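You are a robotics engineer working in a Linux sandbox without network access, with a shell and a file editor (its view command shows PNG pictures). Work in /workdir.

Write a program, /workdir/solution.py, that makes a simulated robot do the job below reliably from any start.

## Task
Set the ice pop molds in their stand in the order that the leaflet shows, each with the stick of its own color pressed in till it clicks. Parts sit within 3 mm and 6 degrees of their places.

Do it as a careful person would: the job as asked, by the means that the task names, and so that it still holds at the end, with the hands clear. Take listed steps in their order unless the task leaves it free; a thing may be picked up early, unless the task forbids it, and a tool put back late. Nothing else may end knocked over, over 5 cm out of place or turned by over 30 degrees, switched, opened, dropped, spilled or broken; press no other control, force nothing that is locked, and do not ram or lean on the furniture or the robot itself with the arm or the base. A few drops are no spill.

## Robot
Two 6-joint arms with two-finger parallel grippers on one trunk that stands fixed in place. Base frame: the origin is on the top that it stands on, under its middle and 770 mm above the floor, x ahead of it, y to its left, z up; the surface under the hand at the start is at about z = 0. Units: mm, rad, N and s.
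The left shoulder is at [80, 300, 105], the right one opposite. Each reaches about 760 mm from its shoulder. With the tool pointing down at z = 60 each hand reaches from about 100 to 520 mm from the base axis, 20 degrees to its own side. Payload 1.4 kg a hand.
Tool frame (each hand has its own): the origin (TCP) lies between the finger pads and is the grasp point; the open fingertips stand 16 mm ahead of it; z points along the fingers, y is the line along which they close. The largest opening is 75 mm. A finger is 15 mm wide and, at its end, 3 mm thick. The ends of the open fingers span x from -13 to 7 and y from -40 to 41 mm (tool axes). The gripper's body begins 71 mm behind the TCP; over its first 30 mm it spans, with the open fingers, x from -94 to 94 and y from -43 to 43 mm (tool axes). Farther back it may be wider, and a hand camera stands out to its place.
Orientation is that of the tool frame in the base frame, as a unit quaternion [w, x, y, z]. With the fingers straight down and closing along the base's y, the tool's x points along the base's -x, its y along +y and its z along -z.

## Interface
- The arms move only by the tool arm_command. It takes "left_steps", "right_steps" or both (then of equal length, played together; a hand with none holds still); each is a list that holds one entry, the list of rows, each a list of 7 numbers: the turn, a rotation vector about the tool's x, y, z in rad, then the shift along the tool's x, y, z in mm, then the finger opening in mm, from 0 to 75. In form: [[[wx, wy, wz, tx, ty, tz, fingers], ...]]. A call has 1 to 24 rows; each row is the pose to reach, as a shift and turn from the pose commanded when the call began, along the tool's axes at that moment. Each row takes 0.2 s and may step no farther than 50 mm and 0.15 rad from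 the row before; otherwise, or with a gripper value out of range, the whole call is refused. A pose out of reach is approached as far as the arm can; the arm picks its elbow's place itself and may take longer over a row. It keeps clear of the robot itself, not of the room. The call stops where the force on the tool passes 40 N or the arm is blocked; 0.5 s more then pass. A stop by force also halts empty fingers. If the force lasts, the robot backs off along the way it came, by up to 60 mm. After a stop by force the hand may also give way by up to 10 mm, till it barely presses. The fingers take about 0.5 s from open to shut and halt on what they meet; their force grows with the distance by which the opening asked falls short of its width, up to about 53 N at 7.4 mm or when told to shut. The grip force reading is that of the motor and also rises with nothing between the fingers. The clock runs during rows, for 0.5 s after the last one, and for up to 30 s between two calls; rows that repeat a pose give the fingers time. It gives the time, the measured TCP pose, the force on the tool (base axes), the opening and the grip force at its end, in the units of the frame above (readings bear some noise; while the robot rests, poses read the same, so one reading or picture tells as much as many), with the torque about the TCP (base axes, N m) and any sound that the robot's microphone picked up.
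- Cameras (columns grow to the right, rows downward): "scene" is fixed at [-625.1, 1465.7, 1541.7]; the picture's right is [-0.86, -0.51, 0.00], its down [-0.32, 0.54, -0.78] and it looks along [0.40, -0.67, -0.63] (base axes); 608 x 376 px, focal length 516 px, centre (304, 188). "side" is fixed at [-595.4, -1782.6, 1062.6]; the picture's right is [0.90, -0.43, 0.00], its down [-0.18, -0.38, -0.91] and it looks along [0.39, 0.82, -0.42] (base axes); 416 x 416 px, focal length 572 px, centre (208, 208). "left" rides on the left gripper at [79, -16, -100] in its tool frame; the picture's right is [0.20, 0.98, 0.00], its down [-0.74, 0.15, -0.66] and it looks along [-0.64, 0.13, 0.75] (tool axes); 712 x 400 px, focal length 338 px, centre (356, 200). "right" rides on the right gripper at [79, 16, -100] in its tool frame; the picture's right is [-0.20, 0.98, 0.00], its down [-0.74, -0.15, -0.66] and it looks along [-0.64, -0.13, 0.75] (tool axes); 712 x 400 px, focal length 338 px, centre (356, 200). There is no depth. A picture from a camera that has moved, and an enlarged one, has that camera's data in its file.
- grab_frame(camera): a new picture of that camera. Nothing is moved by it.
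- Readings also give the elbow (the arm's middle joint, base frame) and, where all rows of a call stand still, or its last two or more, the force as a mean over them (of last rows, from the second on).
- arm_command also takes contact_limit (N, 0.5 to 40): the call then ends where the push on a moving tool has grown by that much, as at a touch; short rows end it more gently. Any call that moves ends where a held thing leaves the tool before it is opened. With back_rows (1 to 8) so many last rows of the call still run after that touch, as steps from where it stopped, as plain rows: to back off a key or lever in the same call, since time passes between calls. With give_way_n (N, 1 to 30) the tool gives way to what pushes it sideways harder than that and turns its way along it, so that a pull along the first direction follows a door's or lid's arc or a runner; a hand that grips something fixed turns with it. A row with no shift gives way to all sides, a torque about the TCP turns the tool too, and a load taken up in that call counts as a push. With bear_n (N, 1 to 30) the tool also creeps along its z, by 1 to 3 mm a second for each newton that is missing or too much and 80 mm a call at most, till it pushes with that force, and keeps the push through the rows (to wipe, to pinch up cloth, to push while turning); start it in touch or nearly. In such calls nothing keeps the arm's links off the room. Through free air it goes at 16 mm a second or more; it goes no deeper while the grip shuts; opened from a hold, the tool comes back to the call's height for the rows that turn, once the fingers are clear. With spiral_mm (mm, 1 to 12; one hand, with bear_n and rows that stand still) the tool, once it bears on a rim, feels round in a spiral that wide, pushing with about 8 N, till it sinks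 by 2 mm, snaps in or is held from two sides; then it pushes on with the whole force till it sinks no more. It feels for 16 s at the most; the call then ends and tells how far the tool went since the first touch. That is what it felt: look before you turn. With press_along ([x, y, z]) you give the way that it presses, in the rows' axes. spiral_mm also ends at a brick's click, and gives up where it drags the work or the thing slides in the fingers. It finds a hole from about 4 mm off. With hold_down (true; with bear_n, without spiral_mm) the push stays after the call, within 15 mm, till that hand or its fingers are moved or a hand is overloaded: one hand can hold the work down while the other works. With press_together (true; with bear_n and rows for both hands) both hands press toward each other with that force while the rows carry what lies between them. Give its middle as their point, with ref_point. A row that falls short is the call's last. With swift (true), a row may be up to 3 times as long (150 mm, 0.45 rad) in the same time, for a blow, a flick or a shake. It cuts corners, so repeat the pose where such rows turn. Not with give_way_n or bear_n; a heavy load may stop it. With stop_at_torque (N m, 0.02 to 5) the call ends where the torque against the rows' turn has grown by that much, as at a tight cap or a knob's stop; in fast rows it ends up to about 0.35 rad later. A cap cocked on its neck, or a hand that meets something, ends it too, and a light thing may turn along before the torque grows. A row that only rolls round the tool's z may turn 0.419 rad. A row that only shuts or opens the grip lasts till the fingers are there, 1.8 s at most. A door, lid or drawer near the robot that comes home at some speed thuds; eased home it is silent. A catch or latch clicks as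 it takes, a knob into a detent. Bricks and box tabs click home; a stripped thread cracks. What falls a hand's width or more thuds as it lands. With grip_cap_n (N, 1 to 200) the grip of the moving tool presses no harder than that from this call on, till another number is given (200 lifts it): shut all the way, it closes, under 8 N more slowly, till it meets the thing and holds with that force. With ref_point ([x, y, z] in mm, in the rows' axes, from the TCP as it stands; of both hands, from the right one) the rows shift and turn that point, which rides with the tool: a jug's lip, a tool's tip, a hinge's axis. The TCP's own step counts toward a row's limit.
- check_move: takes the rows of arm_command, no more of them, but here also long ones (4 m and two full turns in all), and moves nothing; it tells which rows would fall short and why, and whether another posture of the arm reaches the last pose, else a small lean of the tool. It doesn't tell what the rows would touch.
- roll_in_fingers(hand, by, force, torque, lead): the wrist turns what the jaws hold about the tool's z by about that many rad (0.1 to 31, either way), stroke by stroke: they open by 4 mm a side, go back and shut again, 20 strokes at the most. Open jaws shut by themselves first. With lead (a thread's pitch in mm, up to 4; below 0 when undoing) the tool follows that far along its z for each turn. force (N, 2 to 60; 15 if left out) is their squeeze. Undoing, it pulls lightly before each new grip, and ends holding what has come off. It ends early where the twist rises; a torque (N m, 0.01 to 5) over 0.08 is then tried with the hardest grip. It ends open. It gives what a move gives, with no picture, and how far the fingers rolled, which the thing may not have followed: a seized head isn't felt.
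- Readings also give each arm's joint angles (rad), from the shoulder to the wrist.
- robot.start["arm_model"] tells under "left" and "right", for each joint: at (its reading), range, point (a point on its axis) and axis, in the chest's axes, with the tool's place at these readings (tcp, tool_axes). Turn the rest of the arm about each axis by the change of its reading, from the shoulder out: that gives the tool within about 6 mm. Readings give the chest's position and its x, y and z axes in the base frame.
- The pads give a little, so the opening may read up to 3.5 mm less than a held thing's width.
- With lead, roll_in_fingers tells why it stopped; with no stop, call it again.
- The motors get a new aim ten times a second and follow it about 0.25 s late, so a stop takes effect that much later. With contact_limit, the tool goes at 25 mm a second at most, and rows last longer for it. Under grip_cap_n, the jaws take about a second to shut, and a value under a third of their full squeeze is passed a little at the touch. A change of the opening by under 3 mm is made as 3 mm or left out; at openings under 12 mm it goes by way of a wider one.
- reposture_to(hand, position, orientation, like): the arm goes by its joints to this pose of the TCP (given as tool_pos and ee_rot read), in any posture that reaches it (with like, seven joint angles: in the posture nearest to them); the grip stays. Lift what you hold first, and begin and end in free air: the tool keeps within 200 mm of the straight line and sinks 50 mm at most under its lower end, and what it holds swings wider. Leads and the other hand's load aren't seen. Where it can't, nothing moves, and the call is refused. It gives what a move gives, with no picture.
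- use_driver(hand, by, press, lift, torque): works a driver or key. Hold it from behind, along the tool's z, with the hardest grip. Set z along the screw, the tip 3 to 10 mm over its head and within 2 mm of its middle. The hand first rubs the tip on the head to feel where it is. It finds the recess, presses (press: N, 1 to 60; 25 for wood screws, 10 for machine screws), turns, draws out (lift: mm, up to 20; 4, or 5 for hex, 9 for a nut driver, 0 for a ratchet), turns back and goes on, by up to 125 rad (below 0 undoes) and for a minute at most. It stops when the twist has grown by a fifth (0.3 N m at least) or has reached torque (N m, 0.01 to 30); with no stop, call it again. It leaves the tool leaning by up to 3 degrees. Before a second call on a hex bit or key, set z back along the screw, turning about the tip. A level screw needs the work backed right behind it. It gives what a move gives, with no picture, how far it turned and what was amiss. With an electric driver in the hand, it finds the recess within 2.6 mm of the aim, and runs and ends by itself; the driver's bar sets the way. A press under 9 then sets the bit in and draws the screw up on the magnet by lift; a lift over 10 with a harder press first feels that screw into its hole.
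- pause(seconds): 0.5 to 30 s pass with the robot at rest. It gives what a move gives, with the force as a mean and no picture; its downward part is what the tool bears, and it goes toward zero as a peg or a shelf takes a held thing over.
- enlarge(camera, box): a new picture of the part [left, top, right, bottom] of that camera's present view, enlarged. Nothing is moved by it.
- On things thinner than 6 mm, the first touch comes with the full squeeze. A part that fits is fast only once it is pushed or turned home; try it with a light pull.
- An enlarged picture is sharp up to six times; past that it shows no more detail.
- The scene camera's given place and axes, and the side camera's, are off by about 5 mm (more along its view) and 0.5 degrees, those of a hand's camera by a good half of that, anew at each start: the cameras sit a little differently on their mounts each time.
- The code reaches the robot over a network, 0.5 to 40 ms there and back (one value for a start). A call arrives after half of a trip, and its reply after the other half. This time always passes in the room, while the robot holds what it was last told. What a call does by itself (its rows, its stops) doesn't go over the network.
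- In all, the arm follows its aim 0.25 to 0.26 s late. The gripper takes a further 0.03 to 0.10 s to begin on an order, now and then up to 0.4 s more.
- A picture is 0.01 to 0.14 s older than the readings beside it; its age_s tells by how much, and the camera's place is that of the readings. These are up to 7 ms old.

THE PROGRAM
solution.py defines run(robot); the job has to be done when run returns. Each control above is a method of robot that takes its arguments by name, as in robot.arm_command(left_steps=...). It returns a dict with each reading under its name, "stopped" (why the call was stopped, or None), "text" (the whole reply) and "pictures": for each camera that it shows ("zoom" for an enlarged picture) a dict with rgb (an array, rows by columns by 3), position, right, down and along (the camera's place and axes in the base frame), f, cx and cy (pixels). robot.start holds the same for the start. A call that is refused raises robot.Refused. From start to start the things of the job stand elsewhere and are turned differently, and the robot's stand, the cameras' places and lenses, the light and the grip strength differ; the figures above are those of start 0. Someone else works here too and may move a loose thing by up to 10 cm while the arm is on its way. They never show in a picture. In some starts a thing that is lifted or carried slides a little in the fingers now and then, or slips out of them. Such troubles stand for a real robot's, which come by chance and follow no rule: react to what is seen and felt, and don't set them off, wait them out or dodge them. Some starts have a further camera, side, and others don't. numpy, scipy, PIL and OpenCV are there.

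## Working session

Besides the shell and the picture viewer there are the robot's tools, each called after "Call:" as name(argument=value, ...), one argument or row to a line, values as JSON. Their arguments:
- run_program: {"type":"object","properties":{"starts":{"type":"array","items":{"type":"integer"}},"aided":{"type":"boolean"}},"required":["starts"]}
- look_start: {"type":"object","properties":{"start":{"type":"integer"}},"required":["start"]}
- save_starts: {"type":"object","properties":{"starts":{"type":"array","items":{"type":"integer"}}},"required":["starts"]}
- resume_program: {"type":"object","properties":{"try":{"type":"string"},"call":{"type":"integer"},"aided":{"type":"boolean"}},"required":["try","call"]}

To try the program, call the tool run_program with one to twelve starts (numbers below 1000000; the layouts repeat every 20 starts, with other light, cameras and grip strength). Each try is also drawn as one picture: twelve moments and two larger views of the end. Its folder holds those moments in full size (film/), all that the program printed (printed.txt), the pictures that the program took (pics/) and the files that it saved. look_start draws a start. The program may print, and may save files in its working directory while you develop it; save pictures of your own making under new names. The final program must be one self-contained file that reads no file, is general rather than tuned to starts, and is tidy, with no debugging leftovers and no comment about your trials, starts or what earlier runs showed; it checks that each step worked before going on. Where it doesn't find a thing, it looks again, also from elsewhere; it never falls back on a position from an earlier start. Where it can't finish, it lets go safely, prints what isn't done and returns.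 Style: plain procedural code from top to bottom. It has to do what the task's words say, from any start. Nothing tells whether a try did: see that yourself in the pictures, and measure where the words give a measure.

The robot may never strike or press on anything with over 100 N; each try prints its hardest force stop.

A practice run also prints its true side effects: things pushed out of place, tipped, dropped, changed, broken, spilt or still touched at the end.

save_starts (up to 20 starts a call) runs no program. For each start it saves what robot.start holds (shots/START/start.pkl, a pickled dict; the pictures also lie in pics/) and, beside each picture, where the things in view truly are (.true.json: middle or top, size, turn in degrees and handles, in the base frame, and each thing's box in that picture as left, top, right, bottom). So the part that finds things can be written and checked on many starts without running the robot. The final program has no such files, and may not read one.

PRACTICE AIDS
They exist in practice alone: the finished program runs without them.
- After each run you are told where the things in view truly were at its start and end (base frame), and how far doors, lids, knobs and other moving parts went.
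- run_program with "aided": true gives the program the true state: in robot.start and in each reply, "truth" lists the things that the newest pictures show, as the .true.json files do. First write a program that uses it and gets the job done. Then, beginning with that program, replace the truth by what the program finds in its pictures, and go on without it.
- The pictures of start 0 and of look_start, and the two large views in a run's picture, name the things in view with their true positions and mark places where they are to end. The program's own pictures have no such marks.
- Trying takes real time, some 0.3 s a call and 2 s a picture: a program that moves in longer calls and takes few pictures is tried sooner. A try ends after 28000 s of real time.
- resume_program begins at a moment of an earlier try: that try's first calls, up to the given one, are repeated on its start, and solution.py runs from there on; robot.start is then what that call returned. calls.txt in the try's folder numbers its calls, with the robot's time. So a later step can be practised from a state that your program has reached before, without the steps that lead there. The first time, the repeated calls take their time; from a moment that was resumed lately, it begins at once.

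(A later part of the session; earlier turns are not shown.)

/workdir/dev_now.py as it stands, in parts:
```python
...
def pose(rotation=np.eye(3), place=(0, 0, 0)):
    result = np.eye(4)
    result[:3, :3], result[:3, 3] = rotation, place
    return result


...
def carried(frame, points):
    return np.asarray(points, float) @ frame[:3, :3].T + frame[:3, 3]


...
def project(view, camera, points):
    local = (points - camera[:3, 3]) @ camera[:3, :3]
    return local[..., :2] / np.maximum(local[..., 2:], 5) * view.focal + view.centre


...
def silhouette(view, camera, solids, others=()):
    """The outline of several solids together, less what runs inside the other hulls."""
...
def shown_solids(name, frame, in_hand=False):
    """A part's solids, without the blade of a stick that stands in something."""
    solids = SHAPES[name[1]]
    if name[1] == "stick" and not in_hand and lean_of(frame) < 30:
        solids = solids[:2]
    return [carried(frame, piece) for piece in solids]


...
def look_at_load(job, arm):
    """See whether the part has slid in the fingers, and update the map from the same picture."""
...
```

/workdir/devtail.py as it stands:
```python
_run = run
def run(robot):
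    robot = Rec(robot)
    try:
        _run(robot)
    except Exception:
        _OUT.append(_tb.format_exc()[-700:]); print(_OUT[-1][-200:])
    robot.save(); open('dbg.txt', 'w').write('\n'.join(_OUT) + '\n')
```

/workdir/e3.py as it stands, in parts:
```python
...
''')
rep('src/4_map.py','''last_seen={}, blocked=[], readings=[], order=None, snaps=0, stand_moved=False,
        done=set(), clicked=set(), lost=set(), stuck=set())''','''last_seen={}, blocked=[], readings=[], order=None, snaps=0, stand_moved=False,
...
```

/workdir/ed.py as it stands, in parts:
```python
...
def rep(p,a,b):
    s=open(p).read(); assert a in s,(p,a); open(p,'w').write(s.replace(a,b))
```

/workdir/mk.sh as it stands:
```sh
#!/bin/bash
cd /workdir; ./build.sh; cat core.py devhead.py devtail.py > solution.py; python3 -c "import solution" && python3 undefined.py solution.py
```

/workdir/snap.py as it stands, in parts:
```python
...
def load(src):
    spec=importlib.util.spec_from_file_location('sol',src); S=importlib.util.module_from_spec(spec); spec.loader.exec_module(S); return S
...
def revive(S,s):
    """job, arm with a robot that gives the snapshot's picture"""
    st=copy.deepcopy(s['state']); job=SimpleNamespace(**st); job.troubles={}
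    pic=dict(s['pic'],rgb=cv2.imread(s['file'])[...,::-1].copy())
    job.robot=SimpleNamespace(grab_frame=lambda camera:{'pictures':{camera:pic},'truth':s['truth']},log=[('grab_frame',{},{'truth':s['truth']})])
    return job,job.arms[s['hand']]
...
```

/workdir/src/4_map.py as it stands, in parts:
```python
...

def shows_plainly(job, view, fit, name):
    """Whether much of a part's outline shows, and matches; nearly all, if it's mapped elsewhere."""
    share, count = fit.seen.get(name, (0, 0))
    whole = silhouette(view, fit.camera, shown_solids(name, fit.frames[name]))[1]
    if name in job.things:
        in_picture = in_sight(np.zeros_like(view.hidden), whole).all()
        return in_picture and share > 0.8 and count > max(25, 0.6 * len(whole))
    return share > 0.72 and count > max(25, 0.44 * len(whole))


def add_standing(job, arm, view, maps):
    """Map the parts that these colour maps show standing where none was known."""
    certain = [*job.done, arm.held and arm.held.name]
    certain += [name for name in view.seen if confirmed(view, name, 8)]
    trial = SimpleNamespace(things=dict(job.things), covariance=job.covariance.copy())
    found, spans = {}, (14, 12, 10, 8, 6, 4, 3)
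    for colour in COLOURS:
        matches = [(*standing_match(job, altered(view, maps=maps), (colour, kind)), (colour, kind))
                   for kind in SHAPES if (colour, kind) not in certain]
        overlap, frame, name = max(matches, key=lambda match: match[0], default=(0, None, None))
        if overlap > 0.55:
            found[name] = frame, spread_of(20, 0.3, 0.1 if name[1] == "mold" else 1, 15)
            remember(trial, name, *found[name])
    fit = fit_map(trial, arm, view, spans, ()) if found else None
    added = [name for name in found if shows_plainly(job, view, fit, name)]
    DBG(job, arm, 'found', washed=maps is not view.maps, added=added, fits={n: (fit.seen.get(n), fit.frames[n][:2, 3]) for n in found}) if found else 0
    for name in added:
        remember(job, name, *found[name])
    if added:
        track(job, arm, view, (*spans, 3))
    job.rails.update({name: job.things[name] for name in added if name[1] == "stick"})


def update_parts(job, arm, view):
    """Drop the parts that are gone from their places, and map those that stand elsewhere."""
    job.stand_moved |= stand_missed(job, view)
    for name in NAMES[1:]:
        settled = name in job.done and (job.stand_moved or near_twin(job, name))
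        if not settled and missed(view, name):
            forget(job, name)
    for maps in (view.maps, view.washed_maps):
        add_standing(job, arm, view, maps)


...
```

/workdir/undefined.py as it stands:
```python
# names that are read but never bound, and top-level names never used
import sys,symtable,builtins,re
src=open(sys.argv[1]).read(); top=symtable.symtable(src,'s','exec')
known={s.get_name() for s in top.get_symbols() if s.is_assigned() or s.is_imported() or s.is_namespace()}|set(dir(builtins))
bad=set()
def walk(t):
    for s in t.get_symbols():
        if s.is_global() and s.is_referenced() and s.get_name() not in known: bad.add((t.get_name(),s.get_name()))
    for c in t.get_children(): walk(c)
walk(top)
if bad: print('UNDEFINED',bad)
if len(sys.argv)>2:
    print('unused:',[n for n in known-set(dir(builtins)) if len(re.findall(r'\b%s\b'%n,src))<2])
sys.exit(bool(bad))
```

View /workdir/v/a.png

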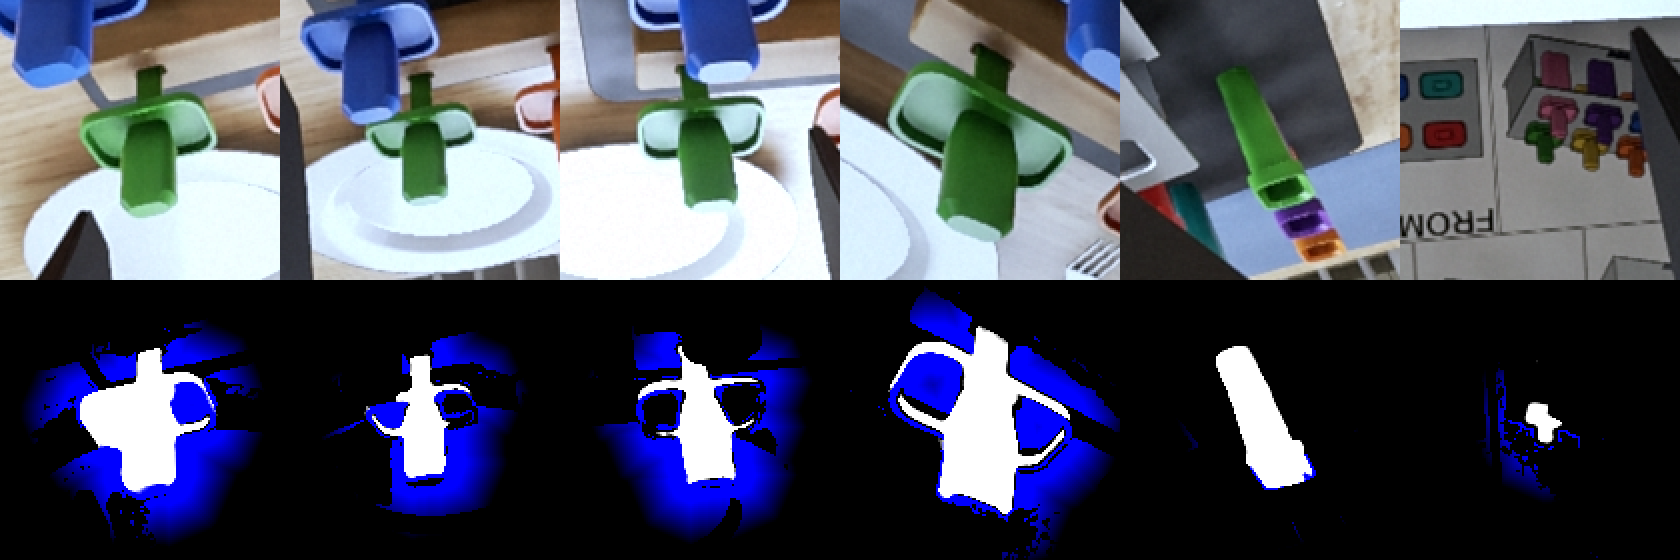

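```bash
cd /workdir; python3 - <<'EOF'
from ed import *
p='src/4_map.py'
rep(p,'def shows_plainly(job, view, fit, name):','def shows_plainly(job, view, fit, name, least):')
rep(p,'return share > 0.72 and count','return share > least and count')
rep(p,'def add_standing(job, arm, view, maps):','def add_standing(job, arm, view, maps, least):')
rep(p,'if shows_plainly(job, view, fit, name)]','if shows_plainly(job, view, fit, name, least)]')
rep(p,'''    for maps in (view.maps, view.washed_maps):
        add_standing(job, arm, view, maps)
''','''    add_standing(job, arm, view, view.maps, 0.6)
    add_standing(job, arm, view, view.washed_maps, 0.75)
''')
EOF
./build.sh; cat core.py devhead.py > dev_now.py; export OMP_NUM_THREADS=1; (SRC=/workdir/dev_now.py python3 t45.py 0 > /tmp/a0.txt 2>&1 &  SRC=/workdir/dev_now.py python3 t45.py 1 > /tmp/a1.txt 2>&1; wait); cat /tmp/a0.txt /tmp/a1.txt | sed 's/ s[0-9].* missing/ missing/' | sort -n; cat summ.sh mkfake.sh mkdrop.sh; cat drop.py fake.py | head -120
```

```text
4 missing [] err [-2.4 -2.1] [1.1 1.7] 5 1
5 missing [] err [-1.2 -3.1] [5.7 2.6] 5 1
6 missing [] err [-2.4  2.4] [2.5 1.8] 5 1
7 missing [] err [5.4 2.4] [2.8 2.1] 6 1
8 missing [] err [-2.8 -0.9] [4.3 2.6] 6 1
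9 missing [] err [ 0.4 -2.7] [2.3 2.4] 5 1
10 missing [] err [4.3 0.4] [2.5 2.4] 5 1
11 missing [] err [ 1.8 -2.7] [3.8 2.4] 6 1
12 missing [] err [-0.1 -2.1] [3.  2.4] 6 1
13 missing [] err [-6.9 -7. ] [5.6 2.8] 5 1
16 missing [] err [-0.5 -2.3] [3.  2.6] 7 1
40 missing [] err [3.  4.9] [4.2 2.3] 6 1
41 missing [] err [-7.2 -2.4] [2.4 3. ] 4 1
42 missing [] err [0.6 0.5] [1.4 2.3] 6 1
43 missing [] err [7.  2.5] [3.2 2.9] 7 1
53 missing [] err [-8.2 -5. ] [3.9 3.2] 5 1
54 missing [] err [2.9 1.1] [2.7 1.8] 7 1
63 missing [] err [9.1 1.8] [3.2 2.4] 7 1
64 missing [] err [-0.7 -1.4] [1.5 1.6] 7 1
65 missing [] err [-1.7 -3.3] [6.3 2.6] 6 1
70 missing [] err [3.9 2.1] [1.1 1.9] 6 1
73 missing [] err [-8.3 -4.9] [4.5 3.2] 4 1
75 missing [] err [ 0.2 -5.2] [7.  3.4] 8 1
81 missing [] err [-6.1 -0.5] [1.1 1.4] 3 1
95 missing [] err [ 0.5 -7.3] [7.3 3.4] 6 1
96 missing [] err [ 0.  -2.3] [6.6 3.6] 6 1
#!/bin/bash
# summary of a run folder set: troubles, snaps
for d in /workdir/runs/$1*; do echo "--- $(basename $d)"; python3 - "$d" <<'PY'
import sys,re
L=open(sys.argv[1]+'/dbg.txt').read().split('\n')
out=[];cur=''
for l in L:
    if ' surveyed ' in l and 'missing=[]' not in l: print(l[:200])
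    m=re.search(r'== (\w+) (\w+) hand=(\w)\w+ tilt=([\d.]+) askew=([-\d.]+)',l)
    if m and m[2]=='stick': cur='%s %s%.0f/%.0f'%(m[1][:3],m[3],float(m[4]),float(m[5]))
    m=re.search(r'press (\d+) (-?\d+) .*heard=\S*snap',l)
    if m: out.append(cur+':%s%s'%(m[1],'' if m[2]=='0' else '~'+m[2]))
    if '!!' in l or 'Error' in l or 'File' in l: print(l[:230])
print(' | '.join(out))
PY
done
#!/bin/bash
cd /workdir; ./mk.sh; python3 -c "
open('solution.py','a').write(open('fake.py').read() % dict(pp=$1,ps=$2,seed=${3:-0}))"; python3 -c "import solution"
#!/bin/bash
cd /workdir; ./mk.sh; python3 -c "
open('solution.py','a').write(open('drop.py').read() % dict(p=$1,kinds='$2',seed=${3:-0}))"; python3 -c "import solution"

_DROP = dict(p=%(p)s, kinds=%(kinds)r, seed=%(seed)d)
_send0, _dropped, _rng = send, set(), []
def send(job, arm, rows, **options):
    if not _rng: _rng.append(np.random.default_rng(_DROP['seed'] + int(abs(job.robot.start['left_tool_pos'][0] * 10 + job.robot.start['right_tool_pos'][1] * 1000))))
    rng = _rng[0]
    import inspect
    names = [f.function for f in inspect.stack(0)[:5]]
    if arm.held is not None and 'travel' in names and 'enter_seat' in names and len(rows) >= 5 and arm.held.name not in _dropped and arm.held.name[1] in _DROP['kinds']:
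        _dropped.add(arm.held.name)
        if rng.random() < _DROP['p']:
            k = int(rng.integers(1, len(rows)))
            cut = [list(r) for r in rows[:k + 2]]
            for r in cut[k:]: r[6] = arm.held.width + 12
            job.robot.arm_command(**{arm.hand + '_steps': [cut]})
            job.reply = job.robot.arm_command(**{arm.hand + '_steps': [[[0, 0, 0, 0, 0, 0, 0]]]})
            DBG(job, arm, '!! DROP %%s %%s' %% arm.held.name, k=k, n=len(rows), at=job.reply[arm.hand + '_tool_pos'], truth=tru(job.reply, arm.held.name))
            arm.aim = None
            return _send0(job, arm, [[0, 0, 0, 0, 0, 0, 0]])
    return _send0(job, arm, rows, **options)
if _DROP['kinds'] == 'mold':
    _parts0 = do_parts
    def do_parts(job, names):
        _parts0(job, [n for n in names if n[1] == 'mold'])

_pick0, _enter0, _frng, _faked = pick, enter_seat, [], set()
def _rg(job):
    if not _frng: _frng.append(np.random.default_rng(%(seed)d + int(abs(job.robot.start['left_tool_pos'][0] * 10 + job.robot.start['right_tool_pos'][1] * 1000))))
    return _frng[0]
_seat0 = seat_part
def seat_part(job, name, attempt):
    rng = _rg(job)
    if name not in _faked:
        _faked.add(name)
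        u = rng.random()
        if u < %(pp)s:
            for _ in range(200):
                a, d = rng.uniform(0, 6.3), rng.choice([8, 15, 25, 40, 70, 100])
                f = nudged(job.things[name], np.array([d * np.cos(a), d * np.sin(a), 0, 0, 0, rng.normal() * 0.3]))
                if 200 < f[0, 3] < 400 and abs(f[1, 3]) < 420 and min(np.linalg.norm((f[:3, 3] - g[:3, 3])[:2]) for n, g in job.things.items() if n != name) > 60 and abs(f[1, 3]) > 195:
                    DBG(job, None, '!! FAKE %%s %%s' %% name, d=f[:3, 3] - job.things[name][:3, 3]); job.things[name] = f; break
        elif u < %(pp)s + %(ps)s:
            a, d = rng.uniform(0, 6.3), rng.choice([8, 15, 25, 40, 60])
            m = turned_about(shift(d * np.cos(a), 0.5 * d * np.sin(a), 0), job.things['stand'][:3, 3], [0, 0, rng.normal() * 0.08])
            DBG(job, None, '!! FAKE stand', d=gap(job.things['stand'], m @ job.things['stand']) * [1, 1, 1, 57, 57, 57], done=len(job.done))
            for n in ['stand', *job.done]: job.things[n] = m @ job.things[n]
    return _seat0(job, name, attempt)
```

```bash
cd /workdir; ./mk.sh
```

```text
(no output)
```

Call:
run_program(
  starts=[96,95,81,76,89,98],
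  aided=true,
)

```text
start 96: the program ran to its end; ended at 511 s after 423 calls; force stops 0; side effects: none; picture: runs/054_start96/film.png
truly, at the start (base frame, mm): red ice pop mold middle [315.0, 230.0, 53.0], turned -90.0 degrees; orange ice pop mold middle [237.0, 380.0, 53.0], turned -90.0 degrees; yellow ice pop mold middle [393.0, 305.0, 53.0], turned -90.0 degrees; green ice pop mold middle [237.0, 230.0, 53.0], turned -90.0 degrees; teal ice pop mold middle [315.0, 380.0, 53.0], turned -90.0 degrees; blue ice pop mold middle [393.0, 230.0, 53.0], turned -90.0 degrees; purple ice pop mold middle [237.0, 305.0, 53.0], turned -90.0 degrees; pink ice pop mold middle [393.0, 380.0, 53.0], turned -90.0 degrees; red ice pop stick middle [237.0, -360.0, 66.0], turned -90.0 degrees; orange ice pop stick middle [392.0, -285.0, 66.0], turned -90.0 degrees; yellow ice pop stick middle [316.0, -210.0, 66.0], turned -90.0 degrees; green ice pop stick middle [392.0, -360.0, 66.0], turned -90.0 degrees; teal ice pop stick middle [236.0, -210.0, 66.0], turned -90.0 degrees; blue ice pop stick middle [316.0, -360.0, 66.0], turned -90.0 degrees; purple ice pop stick middle [392.0, -210.0, 66.0], turned -90.0 degrees; pink ice pop stick middle [237.0, -285.0, 66.0], turned -90.0 degrees
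truly, at the end (base frame, mm): red ice pop mold middle [354.0, 109.0, 61.0], turned -91.0 degrees; orange ice pop mold middle [354.0, 43.0, 61.0], turned -91.0 degrees; yellow ice pop mold middle [354.0, -23.0, 61.0], turned -91.0 degrees; green ice pop mold middle [355.0, -89.0, 61.0], turned -92.0 degrees; teal ice pop mold middle [294.0, 108.0, 61.0], turned -90.0 degrees; blue ice pop mold middle [294.0, 43.0, 61.0], turned -91.0 degrees; purple ice pop mold middle [295.0, -24.0, 61.0], turned -91.0 degrees; pink ice pop mold middle [294.0, -90.0, 61.0], turned -90.0 degrees; red ice pop stick middle [354.0, 108.0, 97.0], turned -91.0 degrees; orange ice pop stick middle [354.0, 43.0, 97.0], turned -90.0 degrees; yellow ice pop stick middle [354.0, -23.0, 97.0], turned -90.0 degrees; green ice pop stick middle [355.0, -90.0, 97.0], turned -91.0 degrees; teal ice pop stick middle [294.0, 109.0, 96.0], turned -91.0 degrees; blue ice pop stick middle [294.0, 43.0, 96.0], turned -92.0 degrees; purple ice pop stick middle [295.0, -24.0, 97.0], turned -90.0 degrees; pink ice pop stick middle [294.0, -89.0, 96.0], turned -90.0 degrees
All molds stand in the leaflet's order, and every stick has clicked.

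start 95: the program ran to its end; ended at 597 s after 500 calls; force stops 0; side effects: none; picture: runs/054_start95/film.png
truly, at the start (base frame, mm): red ice pop mold middle [315.0, 230.0, 53.0], turned -90.0 degrees; orange ice pop mold middle [237.0, 380.0, 53.0], turned -90.0 degrees; yellow ice pop mold middle [393.0, 305.0, 53.0], turned -90.0 degrees; green ice pop mold middle [237.0, 230.0, 53.0], turned -90.0 degrees; teal ice pop mold middle [315.0, 380.0, 53.0], turned -90.0 degrees; blue ice pop mold middle [393.0, 230.0, 53.0], turned -90.0 degrees; purple ice pop mold middle [237.0, 305.0, 53.0], turned -90.0 degrees; pink ice pop mold middle [393.0, 380.0, 53.0], turned -90.0 degrees; red ice pop stick middle [237.0, -360.0, 66.0], turned -90.0 degrees; orange ice pop stick middle [394.0, -285.0, 66.0], turned -90.0 degrees; yellow ice pop stick middle [316.0, -210.0, 66.0], turned -90.0 degrees; green ice pop stick middle [392.0, -360.0, 66.0], turned -90.0 degrees; teal ice pop stick middle [236.0, -210.0, 66.0], turned -90.0 degrees; blue ice pop stick middle [316.0, -360.0, 66.0], turned -90.0 degrees; purple ice pop stick middle [392.0, -210.0, 66.0], turned -90.0 degrees; pink ice pop stick middle [237.0, -285.0, 66.0], turned -90.0 degrees
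truly, at the end (base frame, mm): red ice pop mold middle [355.0, 108.0, 61.0], turned -90.0 degrees; orange ice pop mold middle [355.0, 43.0, 61.0], turned -91.0 degrees; yellow ice pop mold middle [356.0, -23.0, 61.0], turned -90.0 degrees; green ice pop mold middle [355.0, -89.0, 61.0], turned -91.0 degrees; teal ice pop mold middle [295.0, 108.0, 61.0], turned -90.0 degrees; blue ice pop mold middle [295.0, 43.0, 61.0], turned -90.0 degrees; purple ice pop mold middle [296.0, -23.0, 61.0], turned -90.0 degrees; pink ice pop mold middle [295.0, -89.0, 61.0], turned -91.0 degrees; red ice pop stick middle [355.0, 109.0, 96.0], turned -91.0 degrees; orange ice pop stick middle [355.0, 43.0, 97.0], turned -90.0 degrees; yellow ice pop stick middle [356.0, -24.0, 97.0], turned -90.0 degrees; green ice pop stick middle [355.0, -89.0, 97.0], turned -90.0 degrees; teal ice pop stick middle [295.0, 109.0, 96.0], turned -90.0 degrees; blue ice pop stick middle [295.0, 44.0, 97.0], turned -91.0 degrees; purple ice pop stick middle [296.0, -23.0, 97.0], turned -91.0 degrees; pink ice pop stick middle [294.0, -90.0, 97.0], turned -90.0 degrees
All molds stand in the leaflet's order, and every stick has clicked.

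start 81: the program ran to its end; ended at 567 s after 468 calls; force stops 0; side effects: none; picture: runs/054_start81/film.png
truly, at the start (base frame, mm): red ice pop mold middle [315.0, 230.0, 53.0], turned -90.0 degrees; orange ice pop mold middle [237.0, 380.0, 53.0], turned -90.0 degrees; yellow ice pop mold middle [393.0, 305.0, 53.0], turned -90.0 degrees; green ice pop mold middle [237.0, 230.0, 53.0], turned -90.0 degrees; teal ice pop mold middle [315.0, 380.0, 53.0], turned -90.0 degrees; blue ice pop mold middle [393.0, 230.0, 53.0], turned -90.0 degrees; purple ice pop mold middle [237.0, 305.0, 53.0], turned -90.0 degrees; pink ice pop mold middle [393.0, 380.0, 53.0], turned -90.0 degrees; red ice pop stick middle [237.0, -360.0, 66.0], turned -90.0 degrees; orange ice pop stick middle [392.0, -285.0, 66.0], turned -90.0 degrees; yellow ice pop stick middle [316.0, -210.0, 66.0], turned -90.0 degrees; green ice pop stick middle [392.0, -360.0, 66.0], turned -90.0 degrees; teal ice pop stick middle [236.0, -210.0, 66.0], turned -90.0 degrees; blue ice pop stick middle [316.0, -360.0, 66.0], turned -90.0 degrees; purple ice pop stick middle [392.0, -210.0, 66.0], turned -90.0 degrees; pink ice pop stick middle [237.0, -285.0, 66.0], turned -90.0 degrees
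truly, at the end (base frame, mm): red ice pop mold middle [354.0, 110.0, 61.0], turned -90.0 degrees; orange ice pop mold middle [355.0, 43.0, 61.0], turned -91.0 degrees; yellow ice pop mold middle [354.0, -22.0, 61.0], turned -90.0 degrees; green ice pop mold middle [354.0, -88.0, 61.0], turned -90.0 degrees; teal ice pop mold middle [294.0, 109.0, 61.0], turned -90.0 degrees; blue ice pop mold middle [295.0, 44.0, 61.0], turned -89.0 degrees; purple ice pop mold middle [295.0, -22.0, 61.0], turned -90.0 degrees; pink ice pop mold middle [294.0, -89.0, 61.0], turned -90.0 degrees; red ice pop stick middle [354.0, 110.0, 96.0], turned -89.0 degrees; orange ice pop stick middle [355.0, 42.0, 97.0], turned -90.0 degrees; yellow ice pop stick middle [354.0, -23.0, 96.0], turned -90.0 degrees; green ice pop stick middle [354.0, -88.0, 96.0], turned -91.0 degrees; teal ice pop stick middle [294.0, 110.0, 97.0], turned -92.0 degrees; blue ice pop stick middle [295.0, 44.0, 96.0], turned -90.0 degrees; purple ice pop stick middle [295.0, -23.0, 97.0], turned -90.0 degrees; pink ice pop stick middle [294.0, -89.0, 96.0], turned -89.0 degrees
All molds stand in the leaflet's order, and every stick has clicked.

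start 76: the program ran to its end; ended at 537 s after 439 calls; force stops 0; side effects: none; picture: runs/054_start76/film.png
truly, at the start (base frame, mm): red ice pop mold middle [315.0, 230.0, 53.0], turned -90.0 degrees; orange ice pop mold middle [237.0, 380.0, 53.0], turned -90.0 degrees; yellow ice pop mold middle [393.0, 305.0, 53.0], turned -90.0 degrees; green ice pop mold middle [237.0, 230.0, 53.0], turned -90.0 degrees; teal ice pop mold middle [315.0, 380.0, 53.0], turned -90.0 degrees; blue ice pop mold middle [393.0, 230.0, 53.0], turned -90.0 degrees; purple ice pop mold middle [237.0, 305.0, 53.0], turned -90.0 degrees; pink ice pop mold middle [393.0, 380.0, 53.0], turned -90.0 degrees; red ice pop stick middle [237.0, -360.0, 66.0], turned -90.0 degrees; orange ice pop stick middle [392.0, -285.0, 66.0], turned -90.0 degrees; yellow ice pop stick middle [316.0, -210.0, 66.0], turned -90.0 degrees; green ice pop stick middle [392.0, -360.0, 66.0], turned -90.0 degrees; teal ice pop stick middle [236.0, -210.0, 66.0], turned -90.0 degrees; blue ice pop stick middle [316.0, -360.0, 66.0], turned -90.0 degrees; purple ice pop stick middle [392.0, -210.0, 66.0], turned -90.0 degrees; pink ice pop stick middle [237.0, -285.0, 66.0], turned -90.0 degrees
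truly, at the end (base frame, mm): red ice pop mold middle [355.0, 108.0, 61.0], turned -90.0 degrees; orange ice pop mold middle [354.0, 42.0, 61.0], turned -90.0 degrees; yellow ice pop mold middle [354.0, -23.0, 61.0], turned -90.0 degrees; green ice pop mold middle [354.0, -90.0, 61.0], turned -90.0 degrees; teal ice pop mold middle [295.0, 109.0, 61.0], turned -91.0 degrees; blue ice pop mold middle [295.0, 43.0, 61.0], turned -91.0 degrees; purple ice pop mold middle [296.0, -22.0, 61.0], turned -90.0 degrees; pink ice pop mold middle [294.0, -89.0, 61.0], turned -90.0 degrees; red ice pop stick middle [355.0, 109.0, 97.0], turned -91.0 degrees; orange ice pop stick middle [354.0, 43.0, 97.0], turned -89.0 degrees; yellow ice pop stick middle [354.0, -23.0, 97.0], turned -90.0 degrees; green ice pop stick middle [354.0, -90.0, 96.0], turned -90.0 degrees; teal ice pop stick middle [295.0, 109.0, 97.0], turned -90.0 degrees; blue ice pop stick middle [295.0, 42.0, 97.0], turned -91.0 degrees; purple ice pop stick middle [296.0, -22.0, 96.0], turned -91.0 degrees; pink ice pop stick middle [294.0, -90.0, 96.0], turned -90.0 degrees
All molds stand in the leaflet's order, and every stick has clicked.

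start 89: the program ran to its end; ended at 591 s after 488 calls; force stops 0; side effects: none; picture: runs/054_start89/film.png
truly, at the start (base frame, mm): red ice pop mold middle [315.0, 230.0, 53.0], turned -90.0 degrees; orange ice pop mold middle [237.0, 380.0, 53.0], turned -90.0 degrees; yellow ice pop mold middle [393.0, 305.0, 53.0], turned -90.0 degrees; green ice pop mold middle [237.0, 230.0, 53.0], turned -90.0 degrees; teal ice pop mold middle [315.0, 380.0, 53.0], turned -90.0 degrees; blue ice pop mold middle [393.0, 230.0, 53.0], turned -90.0 degrees; purple ice pop mold middle [237.0, 305.0, 53.0], turned -90.0 degrees; pink ice pop mold middle [393.0, 380.0, 53.0], turned -90.0 degrees; red ice pop stick middle [237.0, -360.0, 66.0], turned -90.0 degrees; orange ice pop stick middle [393.0, -285.0, 66.0], turned -90.0 degrees; yellow ice pop stick middle [316.0, -210.0, 66.0], turned -90.0 degrees; green ice pop stick middle [392.0, -360.0, 66.0], turned -90.0 degrees; teal ice pop stick middle [236.0, -210.0, 66.0], turned -90.0 degrees; blue ice pop stick middle [316.0, -360.0, 66.0], turned -90.0 degrees; purple ice pop stick middle [392.0, -210.0, 66.0], turned -90.0 degrees; pink ice pop stick middle [237.0, -285.0, 66.0], turned -90.0 degrees
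truly, at the end (base frame, mm): red ice pop mold middle [355.0, 108.0, 61.0], turned -91.0 degrees; orange ice pop mold middle [355.0, 42.0, 61.0], turned -90.0 degrees; yellow ice pop mold middle [356.0, -22.0, 61.0], turned -90.0 degrees; green ice pop mold middle [356.0, -89.0, 61.0], turned -90.0 degrees; teal ice pop mold middle [295.0, 110.0, 61.0], turned -90.0 degrees; blue ice pop mold middle [295.0, 42.0, 61.0], turned -90.0 degrees; purple ice pop mold middle [296.0, -24.0, 61.0], turned -90.0 degrees; pink ice pop mold middle [296.0, -90.0, 61.0], turned -91.0 degrees; red ice pop stick middle [355.0, 109.0, 96.0], turned -89.0 degrees; orange ice pop stick middle [355.0, 42.0, 96.0], turned -89.0 degrees; yellow ice pop stick middle [356.0, -23.0, 97.0], turned -90.0 degrees; green ice pop stick middle [356.0, -89.0, 96.0], turned -91.0 degrees; teal ice pop stick middle [295.0, 110.0, 96.0], turned -90.0 degrees; blue ice pop stick middle [295.0, 43.0, 97.0], turned -90.0 degrees; purple ice pop stick middle [296.0, -24.0, 96.0], turned -89.0 degrees; pink ice pop stick middle [296.0, -90.0, 96.0], turned -90.0 degrees
All molds stand in the leaflet's order, and every stick has clicked.

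start 98: the program ran to its end; ended at 574 s after 465 calls; force stops 0; side effects: none; picture: runs/054_start98/film.png
truly, at the start (base frame, mm): red ice pop mold middle [315.0, 230.0, 53.0], turned -90.0 degrees; orange ice pop mold middle [237.0, 380.0, 53.0], turned -90.0 degrees; yellow ice pop mold middle [393.0, 305.0, 53.0], turned -90.0 degrees; green ice pop mold middle [237.0, 230.0, 53.0], turned -90.0 degrees; teal ice pop mold middle [315.0, 380.0, 53.0], turned -90.0 degrees; blue ice pop mold middle [393.0, 230.0, 53.0], turned -90.0 degrees; purple ice pop mold middle [237.0, 305.0, 53.0], turned -90.0 degrees; pink ice pop mold middle [393.0, 380.0, 53.0], turned -90.0 degrees; red ice pop stick middle [237.0, -360.0, 66.0], turned -90.0 degrees; orange ice pop stick middle [393.0, -285.0, 66.0], turned -90.0 degrees; yellow ice pop stick middle [316.0, -210.0, 66.0], turned -90.0 degrees; green ice pop stick middle [392.0, -360.0, 66.0], turned -90.0 degrees; teal ice pop stick middle [236.0, -210.0, 66.0], turned -90.0 degrees; blue ice pop stick middle [316.0, -360.0, 66.0], turned -90.0 degrees; purple ice pop stick middle [392.0, -210.0, 66.0], turned -90.0 degrees; pink ice pop stick middle [237.0, -285.0, 66.0], turned -90.0 degrees
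truly, at the end (base frame, mm): red ice pop mold middle [355.0, 109.0, 61.0], turned -90.0 degrees; orange ice pop mold middle [356.0, 42.0, 61.0], turned -90.0 degrees; yellow ice pop mold middle [356.0, -23.0, 61.0], turned -89.0 degrees; green ice pop mold middle [355.0, -89.0, 61.0], turned -89.0 degrees; teal ice pop mold middle [295.0, 108.0, 61.0], turned -90.0 degrees; blue ice pop mold middle [296.0, 43.0, 61.0], turned -90.0 degrees; purple ice pop mold middle [295.0, -24.0, 61.0], turned -90.0 degrees; pink ice pop mold middle [296.0, -89.0, 61.0], turned -90.0 degrees; red ice pop stick middle [355.0, 109.0, 97.0], turned -90.0 degrees; orange ice pop stick middle [356.0, 43.0, 96.0], turned -89.0 degrees; yellow ice pop stick middle [356.0, -22.0, 96.0], turned -90.0 degrees; green ice pop stick middle [355.0, -89.0, 96.0], turned -89.0 degrees; teal ice pop stick middle [295.0, 108.0, 96.0], turned -89.0 degrees; blue ice pop stick middle [296.0, 43.0, 96.0], turned -90.0 degrees; purple ice pop stick middle [295.0, -24.0, 96.0], turned -90.0 degrees; pink ice pop stick middle [296.0, -89.0, 96.0], turned -91.0 degrees
All molds stand in the leaflet's order, and every stick has clicked.
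```

```bash
cd /workdir; ./summ.sh 054; for d in runs/054*; do echo $d; grep " snap " $d/dbg.txt | sed 's/.*h=\([-0-9.]*\).*/\1/' | tr '\n' ' '; echo; grep " held " $d/dbg.txt | awk '{split($4,a,"="); split($5,b,"="); if (b[2]-a[2]>0.11) print}' | cut -c1-160; done
```

```text
--- 054_start76
red r35/15:22~2 | yel r25/0:10 | gre r20/0:22~2 | tea r32/15:10 | blu r25/15:10 | pur r25/0:22 | pin r20/0:22
--- 054_start81
red r35/15:22 | ora r25/15:22 | yel r25/0:22 | gre r20/0:22 | tea r32/15:22 | blu r25/15:16 | pin r20/0:16
--- 054_start89
red r35/15:22 | ora r32/0:22 | yel r25/0:22 | gre r20/0:16 | tea r32/15:16 | blu r25/15:16 | pur r25/0:22 | pin r20/0:22
--- 054_start95
272 t331 !! seat_part (('yellow', 'stick'),): Trouble('something is not where it was') stop=None truth=([316.0, -210.0, 66.0], -90.0, 1, [13.0, 119.0])
red r35/15:22 | ora r32/0:22 | yel r25/0:10 | gre r20/0:22 | tea r32/15:22 | blu r25/15:28 | pin r20/0:10
--- 054_start96
red r35/15:16 | ora r32/0:10 | yel r25/0:10 | gre r20/0:22~-4 | tea r32/15:22 | blu r25/15:22~2 | pur r25/0:10 | pin r20/0:22~2
--- 054_start98
red r35/15:16 | ora r30/0:16 | yel r22/0:22 | gre r20/0:22 | tea r30/15:22 | pur r22/0:22 | pin r20/0:22
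runs/054_start76
        
269 t340 held tight=0.64 best=0.94 change=[-0.8  0.1  5.   0.   0.3  0.5]
294 t367 held tight=0.75 best=0.95 change=[-1.4 -0.3  3.9 -0.  -1.3  0.5]
326 t402 held tight=0.51 best=0.91 change=[0.7 0.1 3.7 0.7 0.5 0.3]
346 t427 held tight=0.66 best=0.94 change=[-1.8 -0.3  5.5  0.2  0.4 -0. ]
409 t495 held tight=0.75 best=0.90 change=[-0.9 -0.8  3.6  0.5  1.4  0.4]
runs/054_start81
        
119 t151 held tight=0.56 best=1.00 change=[ 1.6 -0.6  6.  -0.3 -0.2 -0.4]
241 t290 held tight=0.77 best=0.92 change=[-1.1 -0.2  4.2 -0.3 -0.7 -1.1]
309 t373 held tight=0.76 best=0.95 change=[-1.5  0.1  4.  -0.9 -0.8 -0.8]
408 t495 held tight=0.24 best=0.93 change=[ 1.6 -0.5  6.7 -0.2 -0.9 -0.5]
441 t531 held tight=0.62 best=0.90 change=[-1.9 -0.5  4.2 -0.1  1.7  0.1]
runs/054_start89
        
59 t82 held tight=0.58 best=1.00 change=[ 1.1 -0.1  4.7 -0.1  0.2 -0.1]
runs/054_start95
        
101 t127 held tight=0.51 best=0.96 change=[ 3.1 -1.   6.8  0.5  0.6  1.2]
295 t359 held tight=0.69 best=0.94 change=[-1.2 -0.   4.5  0.4  0.4 -0.2]
450 t542 held tight=0.13 best=0.91 change=[ 3.1 -0.6 10.  -0.4  0.3 -0.7]
477 t567 held tight=0.62 best=0.95 change=[-1.6 -0.2  5.   0.1  1.5 -0.6]
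runs/054_start96
        
189 t240 held tight=0.27 best=0.90 change=[ 4.1 -0.3 12.4  0.3  0.2 -0.5]
217 t275 held tight=0.53 best=0.90 change=[-0.9  0.1  4.6 -3.9 -2.3 -6. ]
247 t305 held tight=0.57 best=0.88 change=[-2.3  0.1  6.4  0.4  1.9  0.1]
271 t331 held tight=0.65 best=0.92 change=[-2.1 -0.2  4.9  0.6 -1.1  0.2]
304 t367 held tight=0.36 best=0.91 change=[ 0.3 -0.3  4.6  0.3  1.8  0.1]
338 t413 held tight=0.67 best=0.93 change=[-2.   0.   5.6 -0.6  0.4 -2.2]
371 t449 held tight=0.67 best=0.91 change=[-1.7 -0.6  5.6 -0.2 -1.4 -0.1]
396 t474 held tight=0.70 best=0.90 change=[-1.5 -0.6  5.3  0.9 -1.1  1.3]
runs/054_start98
        
140 t175 held tight=0.55 best=1.00 change=[ 1.7  0.4  5.5  0.1 -0.1 -0.1]
267 t325 held tight=0.74 best=0.94 change=[-1.1 -0.2  3.7  0.5  0.9  0.5]
```

```bash
cd /workdir; for d in runs/054*; do grep " snap " $d/dbg.txt | sed 's/.* h=\([-0-9.]*\) .*/\1/' | tr '\n' ' '; echo; done; grep -A14 "== .* stick" runs/054_start96/dbg.txt | grep -v "press\|found\|^--" | cut -c1-170 | head -70; echo; grep -A9 "== .* stick" runs/049_start96/dbg.txt | grep -v "press\|found\|^--" | cut -c1-170 | head -40
```

```text
-5.50 0.96 -4.28 -6.00 -3.39 -5.19 -5.94 -4.75 
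-8.13 -7.97 -6.14 -7.34 -8.99 -4.78 -3.26 0.34 
-7.37 -5.66 -3.27 -3.56 -3.85 -2.48 -2.65 -3.06 
-11.93 -5.41 -4.48 -4.04 -7.20 -9.89 0.09 -3.67 
-5.47 -2.78 -3.79 -5.22 -7.37 -8.70 -4.69 -6.03 
-4.73 -5.24 -8.48 -10.62 -12.47 -0.85 -5.72 -5.02 
180 t227 == red stick hand=right tilt=35.00 askew=15.00 width=21.78 height=8 flip=0.00 cost=22.00
182 t229 check seen=0.70/77 err=[-2.1  1.3  0.2 -0.8]
184 t231 check seen=0.86/80 err=[-1.6  1.1  0.1 -0.1]
189 t240 held tight=0.27 best=0.90 change=[ 4.1 -0.3 12.4  0.3  0.2 -0.5]
189 t240 inhand err=[ 5.3 -3.1 -3.1 -0.2] stand=0.06/31 mold=1.00/12 support=0.65
196 t246 entered h=-13.72 err=[ 5.5 -4.1 -3.6  0.4]
197 t248 lowered h=4.40 err=[ 6.7 -3.8 -2.5] TRUE ([350.0, 110.0, 103.0], -91.0, 2, [50.0, 157.0])
202 t257 snap h=-5.47 truth=([355.0, 108.0, 97.0], -91.0, 1, [44.0, 150.0])
206 t261 seated seen=1.00/38 err=[ 2.6 -2.6 -1.4  0.2]
208 t261 == orange stick hand=right tilt=32.50 askew=0.00 width=22.00 height=8 flip=0.00 cost=12.50
210 t265 check seen=0.73/48 err=[-5.2 -1.8 -0.2 -8.7]
212 t267 check seen=0.76/51 err=[-5.1 -1.9 -0.3 -8.6]
217 t275 held tight=0.53 best=0.90 change=[-0.9  0.1  4.6 -3.9 -2.3 -6. ]
217 t275 inhand err=[ 3.7 -3.4 -3.8 -1.7] stand=0.42/57 mold=1.00/10 support=0.74
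224 t282 entered h=-13.18 err=[ 5.2 -4.4 -3.1 -1.7]
225 t283 lowered h=5.01 err=[ 5.  -4.8 -2.  -1.9]
225 t283 centre h=5.01 aside=0.54
232 t290 snap h=-2.78 truth=([354.0, 44.0, 97.0], -90.0, 1, [44.0, 151.0])
236 t294 seated seen=1.00/39 err=[ 1.6 -3.2 -1.5 -0.4]
238 t294 == yellow stick hand=right tilt=25.00 askew=0.00 width=22.00 height=8 flip=0.00 cost=5.00
240 t297 check seen=0.91/68 err=[-1.4 -2.  -0.2  0.2]
242 t298 check seen=0.77/65 err=[-1.6 -2.1 -0.2  0.1]
247 t305 held tight=0.57 best=0.88 change=[-2.3  0.1  6.4  0.4  1.9  0.1]
247 t305 inhand err=[ 3.1 -2.4 -4.4 -0.5] stand=0.61/36 mold=1.00/10 support=0.78
250 t308 entered h=-17.98 err=[ 3.9 -4.6 -4.   0.2]
251 t310 lowered h=8.61 err=[ 3.7 -3.7 -4.4  0.3]
251 t310 centre h=8.61 aside=0.06
254 t314 snap h=-3.79 truth=([354.0, -24.0, 97.0], -90.0, 1, [44.0, 151.0])
258 t317 seated seen=0.93/30 err=[ 0.2 -3.6 -1.2 -0.9]
260 t317 == green stick hand=right tilt=20.00 askew=0.00 width=22.00 height=8 flip=0.00 cost=0.00
262 t321 check seen=0.90/41 err=[-5.5 -0.6  0.2 -0.2]
264 t323 check seen=0.90/61 err=[-5.3 -0.9  0.2 -0.3]
271 t331 held tight=0.65 best=0.92 change=[-2.1 -0.2  4.9  0.6 -1.1  0.2]
271 t331 inhand err=[ 2.1 -2.6 -5.5  0.1] stand=0.45/58 mold=1.00/12 support=0.70
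275 t335 entered h=-17.01 err=[ 2.7 -3.7 -4.8 -0.4]
276 t336 lowered h=8.41 err=[ 2.6 -3.4 -4.3 -0.9]
276 t336 centre h=8.41 aside=0.23
295 t355 == teal stick hand=right tilt=32.50 askew=15.00 width=21.78 height=8 flip=0.00 cost=19.50
297 t358 check seen=0.96/52 err=[-1.3 -1.   0.2  0.3]
299 t360 check seen=0.92/78 err=[-1.2 -1.   0.1  0.5]
304 t367 held tight=0.36 best=0.91 change=[ 0.3 -0.3  4.6  0.3  1.8  0.1]
304 t367 inhand err=[ 2.5 -2.  -2.4 -0.1] stand=0.41/27 mold=1.00/11 support=0.78
308 t371 entered h=-17.70 err=[ 3.3 -2.7 -1.8  0.2]
309 t373 lowered h=28.63 err=[ 3.1 -3.2 -2.5  0.3]
316 t384 centre h=7.76 aside=0.65
323 t396 snap h=-7.37 truth=([294.0, 109.0, 97.0], -91.0, 1, [43.0, 150.0])
329 t399 == blue stick hand=right tilt=25.00 askew=15.00 width=21.78 height=8 flip=0.00 cost=12.00
331 t404 check seen=0.87/55 err=[-3.7 -0.3  0.2 -1.8]
333 t406 check seen=0.90/72 err=[-3.7 -0.3  0.2 -1.6]
338 t413 held tight=0.67 best=0.93 change=[-2.   0.   5.6 -0.6  0.4 -2.2]
338 t413 inhand err=[ 4.2 -1.6 -4.8  0.5] stand=0.83/129 mold=1.00/12 support=0.83
342 t417 entered h=-16.56 err=[ 5.  -3.5 -3.7  0.9]
343 t419 lowered h=8.29 err=[ 5.  -3.4 -3.9  0.8]
343 t419 centre h=8.29 aside=1.02
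355 t433 snap h=-8.70 truth=([294.0, 43.0, 96.0], -90.0, 1, [43.0, 149.0])
360 t437 seated seen=1.00/22 err=[ 1.8 -3.5 -0.2  0.7]
362 t437 == purple stick hand=right tilt=25.00 askew=0.00 width=22.00 height=8 flip=0.00 cost=5.00
364 t440 check seen=0.89/45 err=[-3.3 -3.2  0.3 -2.1]
366 t442 check seen=0.87/47 err=[-3.3 -3.2  0.3 -2. ]
371 t449 held tight=0.67 best=0.91 change=[-1.7 -0.6  5.6 -0.2 -1.4 -0.1]
371 t449 inhand err=[ 3.5 -3.3 -5.2 -1.8] stand=0.68/63 mold=1.00/9 support=0.81
375 t453 entered h=-15.92 err=[ 4.5 -3.5 -4.  -1.8]
376 t454 lowered h=8.55 err=[ 3.5 -3.7 -4.5 -2.1]
376 t454 centre h=8.55 aside=0.57
380 t459 snap h=-4.69 truth=([294.0, -24.0, 97.0], -90.0, 1, [43.0, 150.0])
384 t462 seated seen=1.00/39 err=[-0.5 -1.6 -1.5 -0.2]
386 t462 == pink stick hand=right tilt=20.00 askew=0.00 width=22.00 height=8 flip=0.00 cost=0.00
388 t466 check seen=0.89/53 err=[-3.8 -0.1 -0.1  1.3]
390 t467 check seen=0.89/80 err=[-3.8 -0.1 -0.1  1.2]
396 t474 held tight=0.70 best=0.90 change=[-1.5 -0.6  5.3  0.9 -1.1  1.3]

203 t238 == red stick hand=right tilt=35.00 askew=15.00 width=21.78 height=8 flip=0.00 cost=22.00
205 t240 check seen=0.75/89 err=[-2.3 -2.  -0.1  0.4]
207 t242 check seen=0.85/98 err=[-2.3 -1.9 -0.   0.4]
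212 t251 held tight=0.89 best=0.99 change=[0. 0. 0. 0. 0. 0.]
212 t251 inhand err=[ 4.8 -3.1 -3.3 -0. ] stand=0.05/84 mold=0.40/20 support=0.31
212 t251 !! seat_part (('red', 'stick'),): Trouble('the stand is not where it was') stop=None truth=([305.0, 91.0, 184.0], -91.0, 4, [129.0, 239.0])
217 t260 put aside=0 left=1.94
224 t269 inspect support=0.86 low={}
227 t275 inspect support=0.57 low={('pink', 'mold'): (np.float64(0.15151515151515152), 33), 'stand': (np.float64(0.45454545454545453), 132)}
230 t280 close spot=[ 235.2 -361.6   75. ]
238 t287 == red stick hand=right tilt=35.00 askew=15.00 width=21.78 height=8 flip=0.00 cost=22.00
240 t293 check seen=0.78/88 err=[-1.7 -1.6 -0.5 -0.5]
242 t295 check seen=0.85/99 err=[-1.6 -1.5 -0.4 -0.1]
246 t302 held tight=0.92 best=1.02 change=[0. 0. 0. 0. 0. 0.]
246 t302 inhand err=[ 4.5 -0.9 -3.  -0.3] stand=0.06/81 mold=0.45/20 support=0.36
249 t306 entered h=-12.77 err=[ 6.1 -3.6 -4.5] TRUE ([350.0, 110.0, 149.0], -90.0, 1, [95.0, 202.0])
250 t307 lowered h=4.19 err=[ 5.2 -3.1 -3.6 -0.5]
267 t326 == orange stick hand=right tilt=32.50 askew=0.00 width=22.00 height=8 flip=0.00 cost=12.50
269 t331 check seen=0.63/86 err=[-1.8 -2.3 -0.  -0.8]
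271 t332 check seen=0.81/100 err=[-1.7 -2.4 -0.1 -1.1]
278 t341 held tight=0.84 best=0.94 change=[0. 0. 0. 0. 0. 0.]
278 t341 inhand err=[ 1.9 -0.7 -1.  -0.9] stand=0.24/84 mold=0.29/21 support=0.40
282 t345 entered h=-17.01 err=[ 2.9 -2.3 -0.8 -1.3]
283 t347 lowered h=30.97 err=[ 3.  -1.6 -2.8 -0.7]
302 t370 == yellow stick hand=right tilt=25.00 askew=0.00 width=22.00 height=8 flip=0.00 cost=5.00
304 t374 check seen=0.62/81 err=[-0.7 -2.2 -0.5 -1.4]
306 t376 check seen=0.72/93 err=[-1.1 -2.4 -0.5 -1.5]
313 t383 held tight=0.79 best=0.89 change=[0. 0. 0. 0. 0. 0.]
313 t383 inhand err=[ 1.6 -0.8 -1.5 -1.7] stand=0.28/79 mold=0.09/23 support=0.49
313 t383 !! seat_part (('yellow', 'stick'),): Trouble('its mold is gone') stop=None truth=([306.0, -28.0, 185.0], -89.0, 3, [131.0, 240.0])
318 t390 put aside=0 left=3.43
325 t397 close spot=[355.7 -25.8  69.7]
328 t401 close spot=[355.7 -25.8  69.7]
331 t404 close spot=[355.7 -25.8  69.7]
342 t415 == yellow stick hand=right tilt=25.00 askew=0.00 width=22.00 height=8 flip=0.00 cost=5.00
344 t419 check seen=0.41/81 err=[ 0.1 -3.3  0.  -2.6]
346 t421 check seen=0.70/94 err=[-0.4 -3.1 -0.2 -2.6]
351 t427 held tight=0.61 best=0.81 change=[-2.   0.6  4.2 -0.7  0.9 -0.7]
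351 t427 inhand err=[ 3.7 -1.6 -4.  -1.8] stand=0.36/81 mold=0.10/21 support=0.47
351 t427 !! seat_part (('yellow', 'stick'),): Trouble('its mold is gone') stop=None truth=([306.0, -27.0, 184.0], -88.0, 3, [130.0, 238.0])
```

```bash
cd /workdir; export OMP_NUM_THREADS=1; (python3 snap.py 054_start96 054_start95 054_start81 > /tmp/s0.txt 2>&1 & python3 snap.py 054_start76 054_start89 054_start98 > /tmp/s1.txt 2>&1; wait); cat /tmp/s0.txt /tmp/s1.txt
```

```text
All molds stand in the leaflet's order, and every stick has clicked.
/workdir/runs/054_start96 78
All molds stand in the leaflet's order, and every stick has clicked.
/workdir/runs/054_start95 83
All molds stand in the leaflet's order, and every stick has clicked.
/workdir/runs/054_start81 78
All molds stand in the leaflet's order, and every stick has clicked.
/workdir/runs/054_start76 78
All molds stand in the leaflet's order, and every stick has clicked.
/workdir/runs/054_start89 78
All molds stand in the leaflet's order, and every stick has clicked.
/workdir/runs/054_start98 78
```

```bash
cd /workdir; export OMP_NUM_THREADS=1; cat > u5.py <<'EOF'
# picture of held sticks with the believed outline (green) and the refitted one (red)
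import sys,pickle,cv2,numpy as np
from snap import *
S=load(sys.argv[1]); S.DBG=lambda *a,**k:None
L=pickle.load(open(f'snaps/{sys.argv[2]}.pkl','rb')); out=[]
for s in L:
    if s['who']!='look_at_load': continue
    job,arm=revive(S,s); n=arm.held.name
    if n[1]!='stick': continue
    p0=arm.held.pose.copy(); v=S.look_at_load(job,arm)
    c=S.project(v,v.mount,S.carried(p0,(0,0,-55))).astype(int); x0,y0=c-[85,80]; y0=max(y0,0)
    im=cv2.resize(v.image[y0:y0+150,x0:x0+170].astype(np.uint8)[...,::-1],None,fx=2.5,fy=2.5,interpolation=cv2.INTER_CUBIC).copy()
    for p,col in((p0,(0,0,0)),(arm.held.pose,(0,0,255))):
        px=S.silhouette(v,v.mount,S.shown_solids(n,p,True))[1]
        for q in (px-[x0,y0]+.5)*2.5-.5: cv2.circle(im,tuple(np.round(q*8).astype(int)),8,col,-1,cv2.LINE_AA,3)
    out.append(im)
out=out[:8]
cv2.imwrite('v/a.png',np.vstack([np.hstack(out[:4]),np.hstack(out[4:])]))
EOF
python3 u5.py dev_now.py 054_start96
```

```text
(no output)
```

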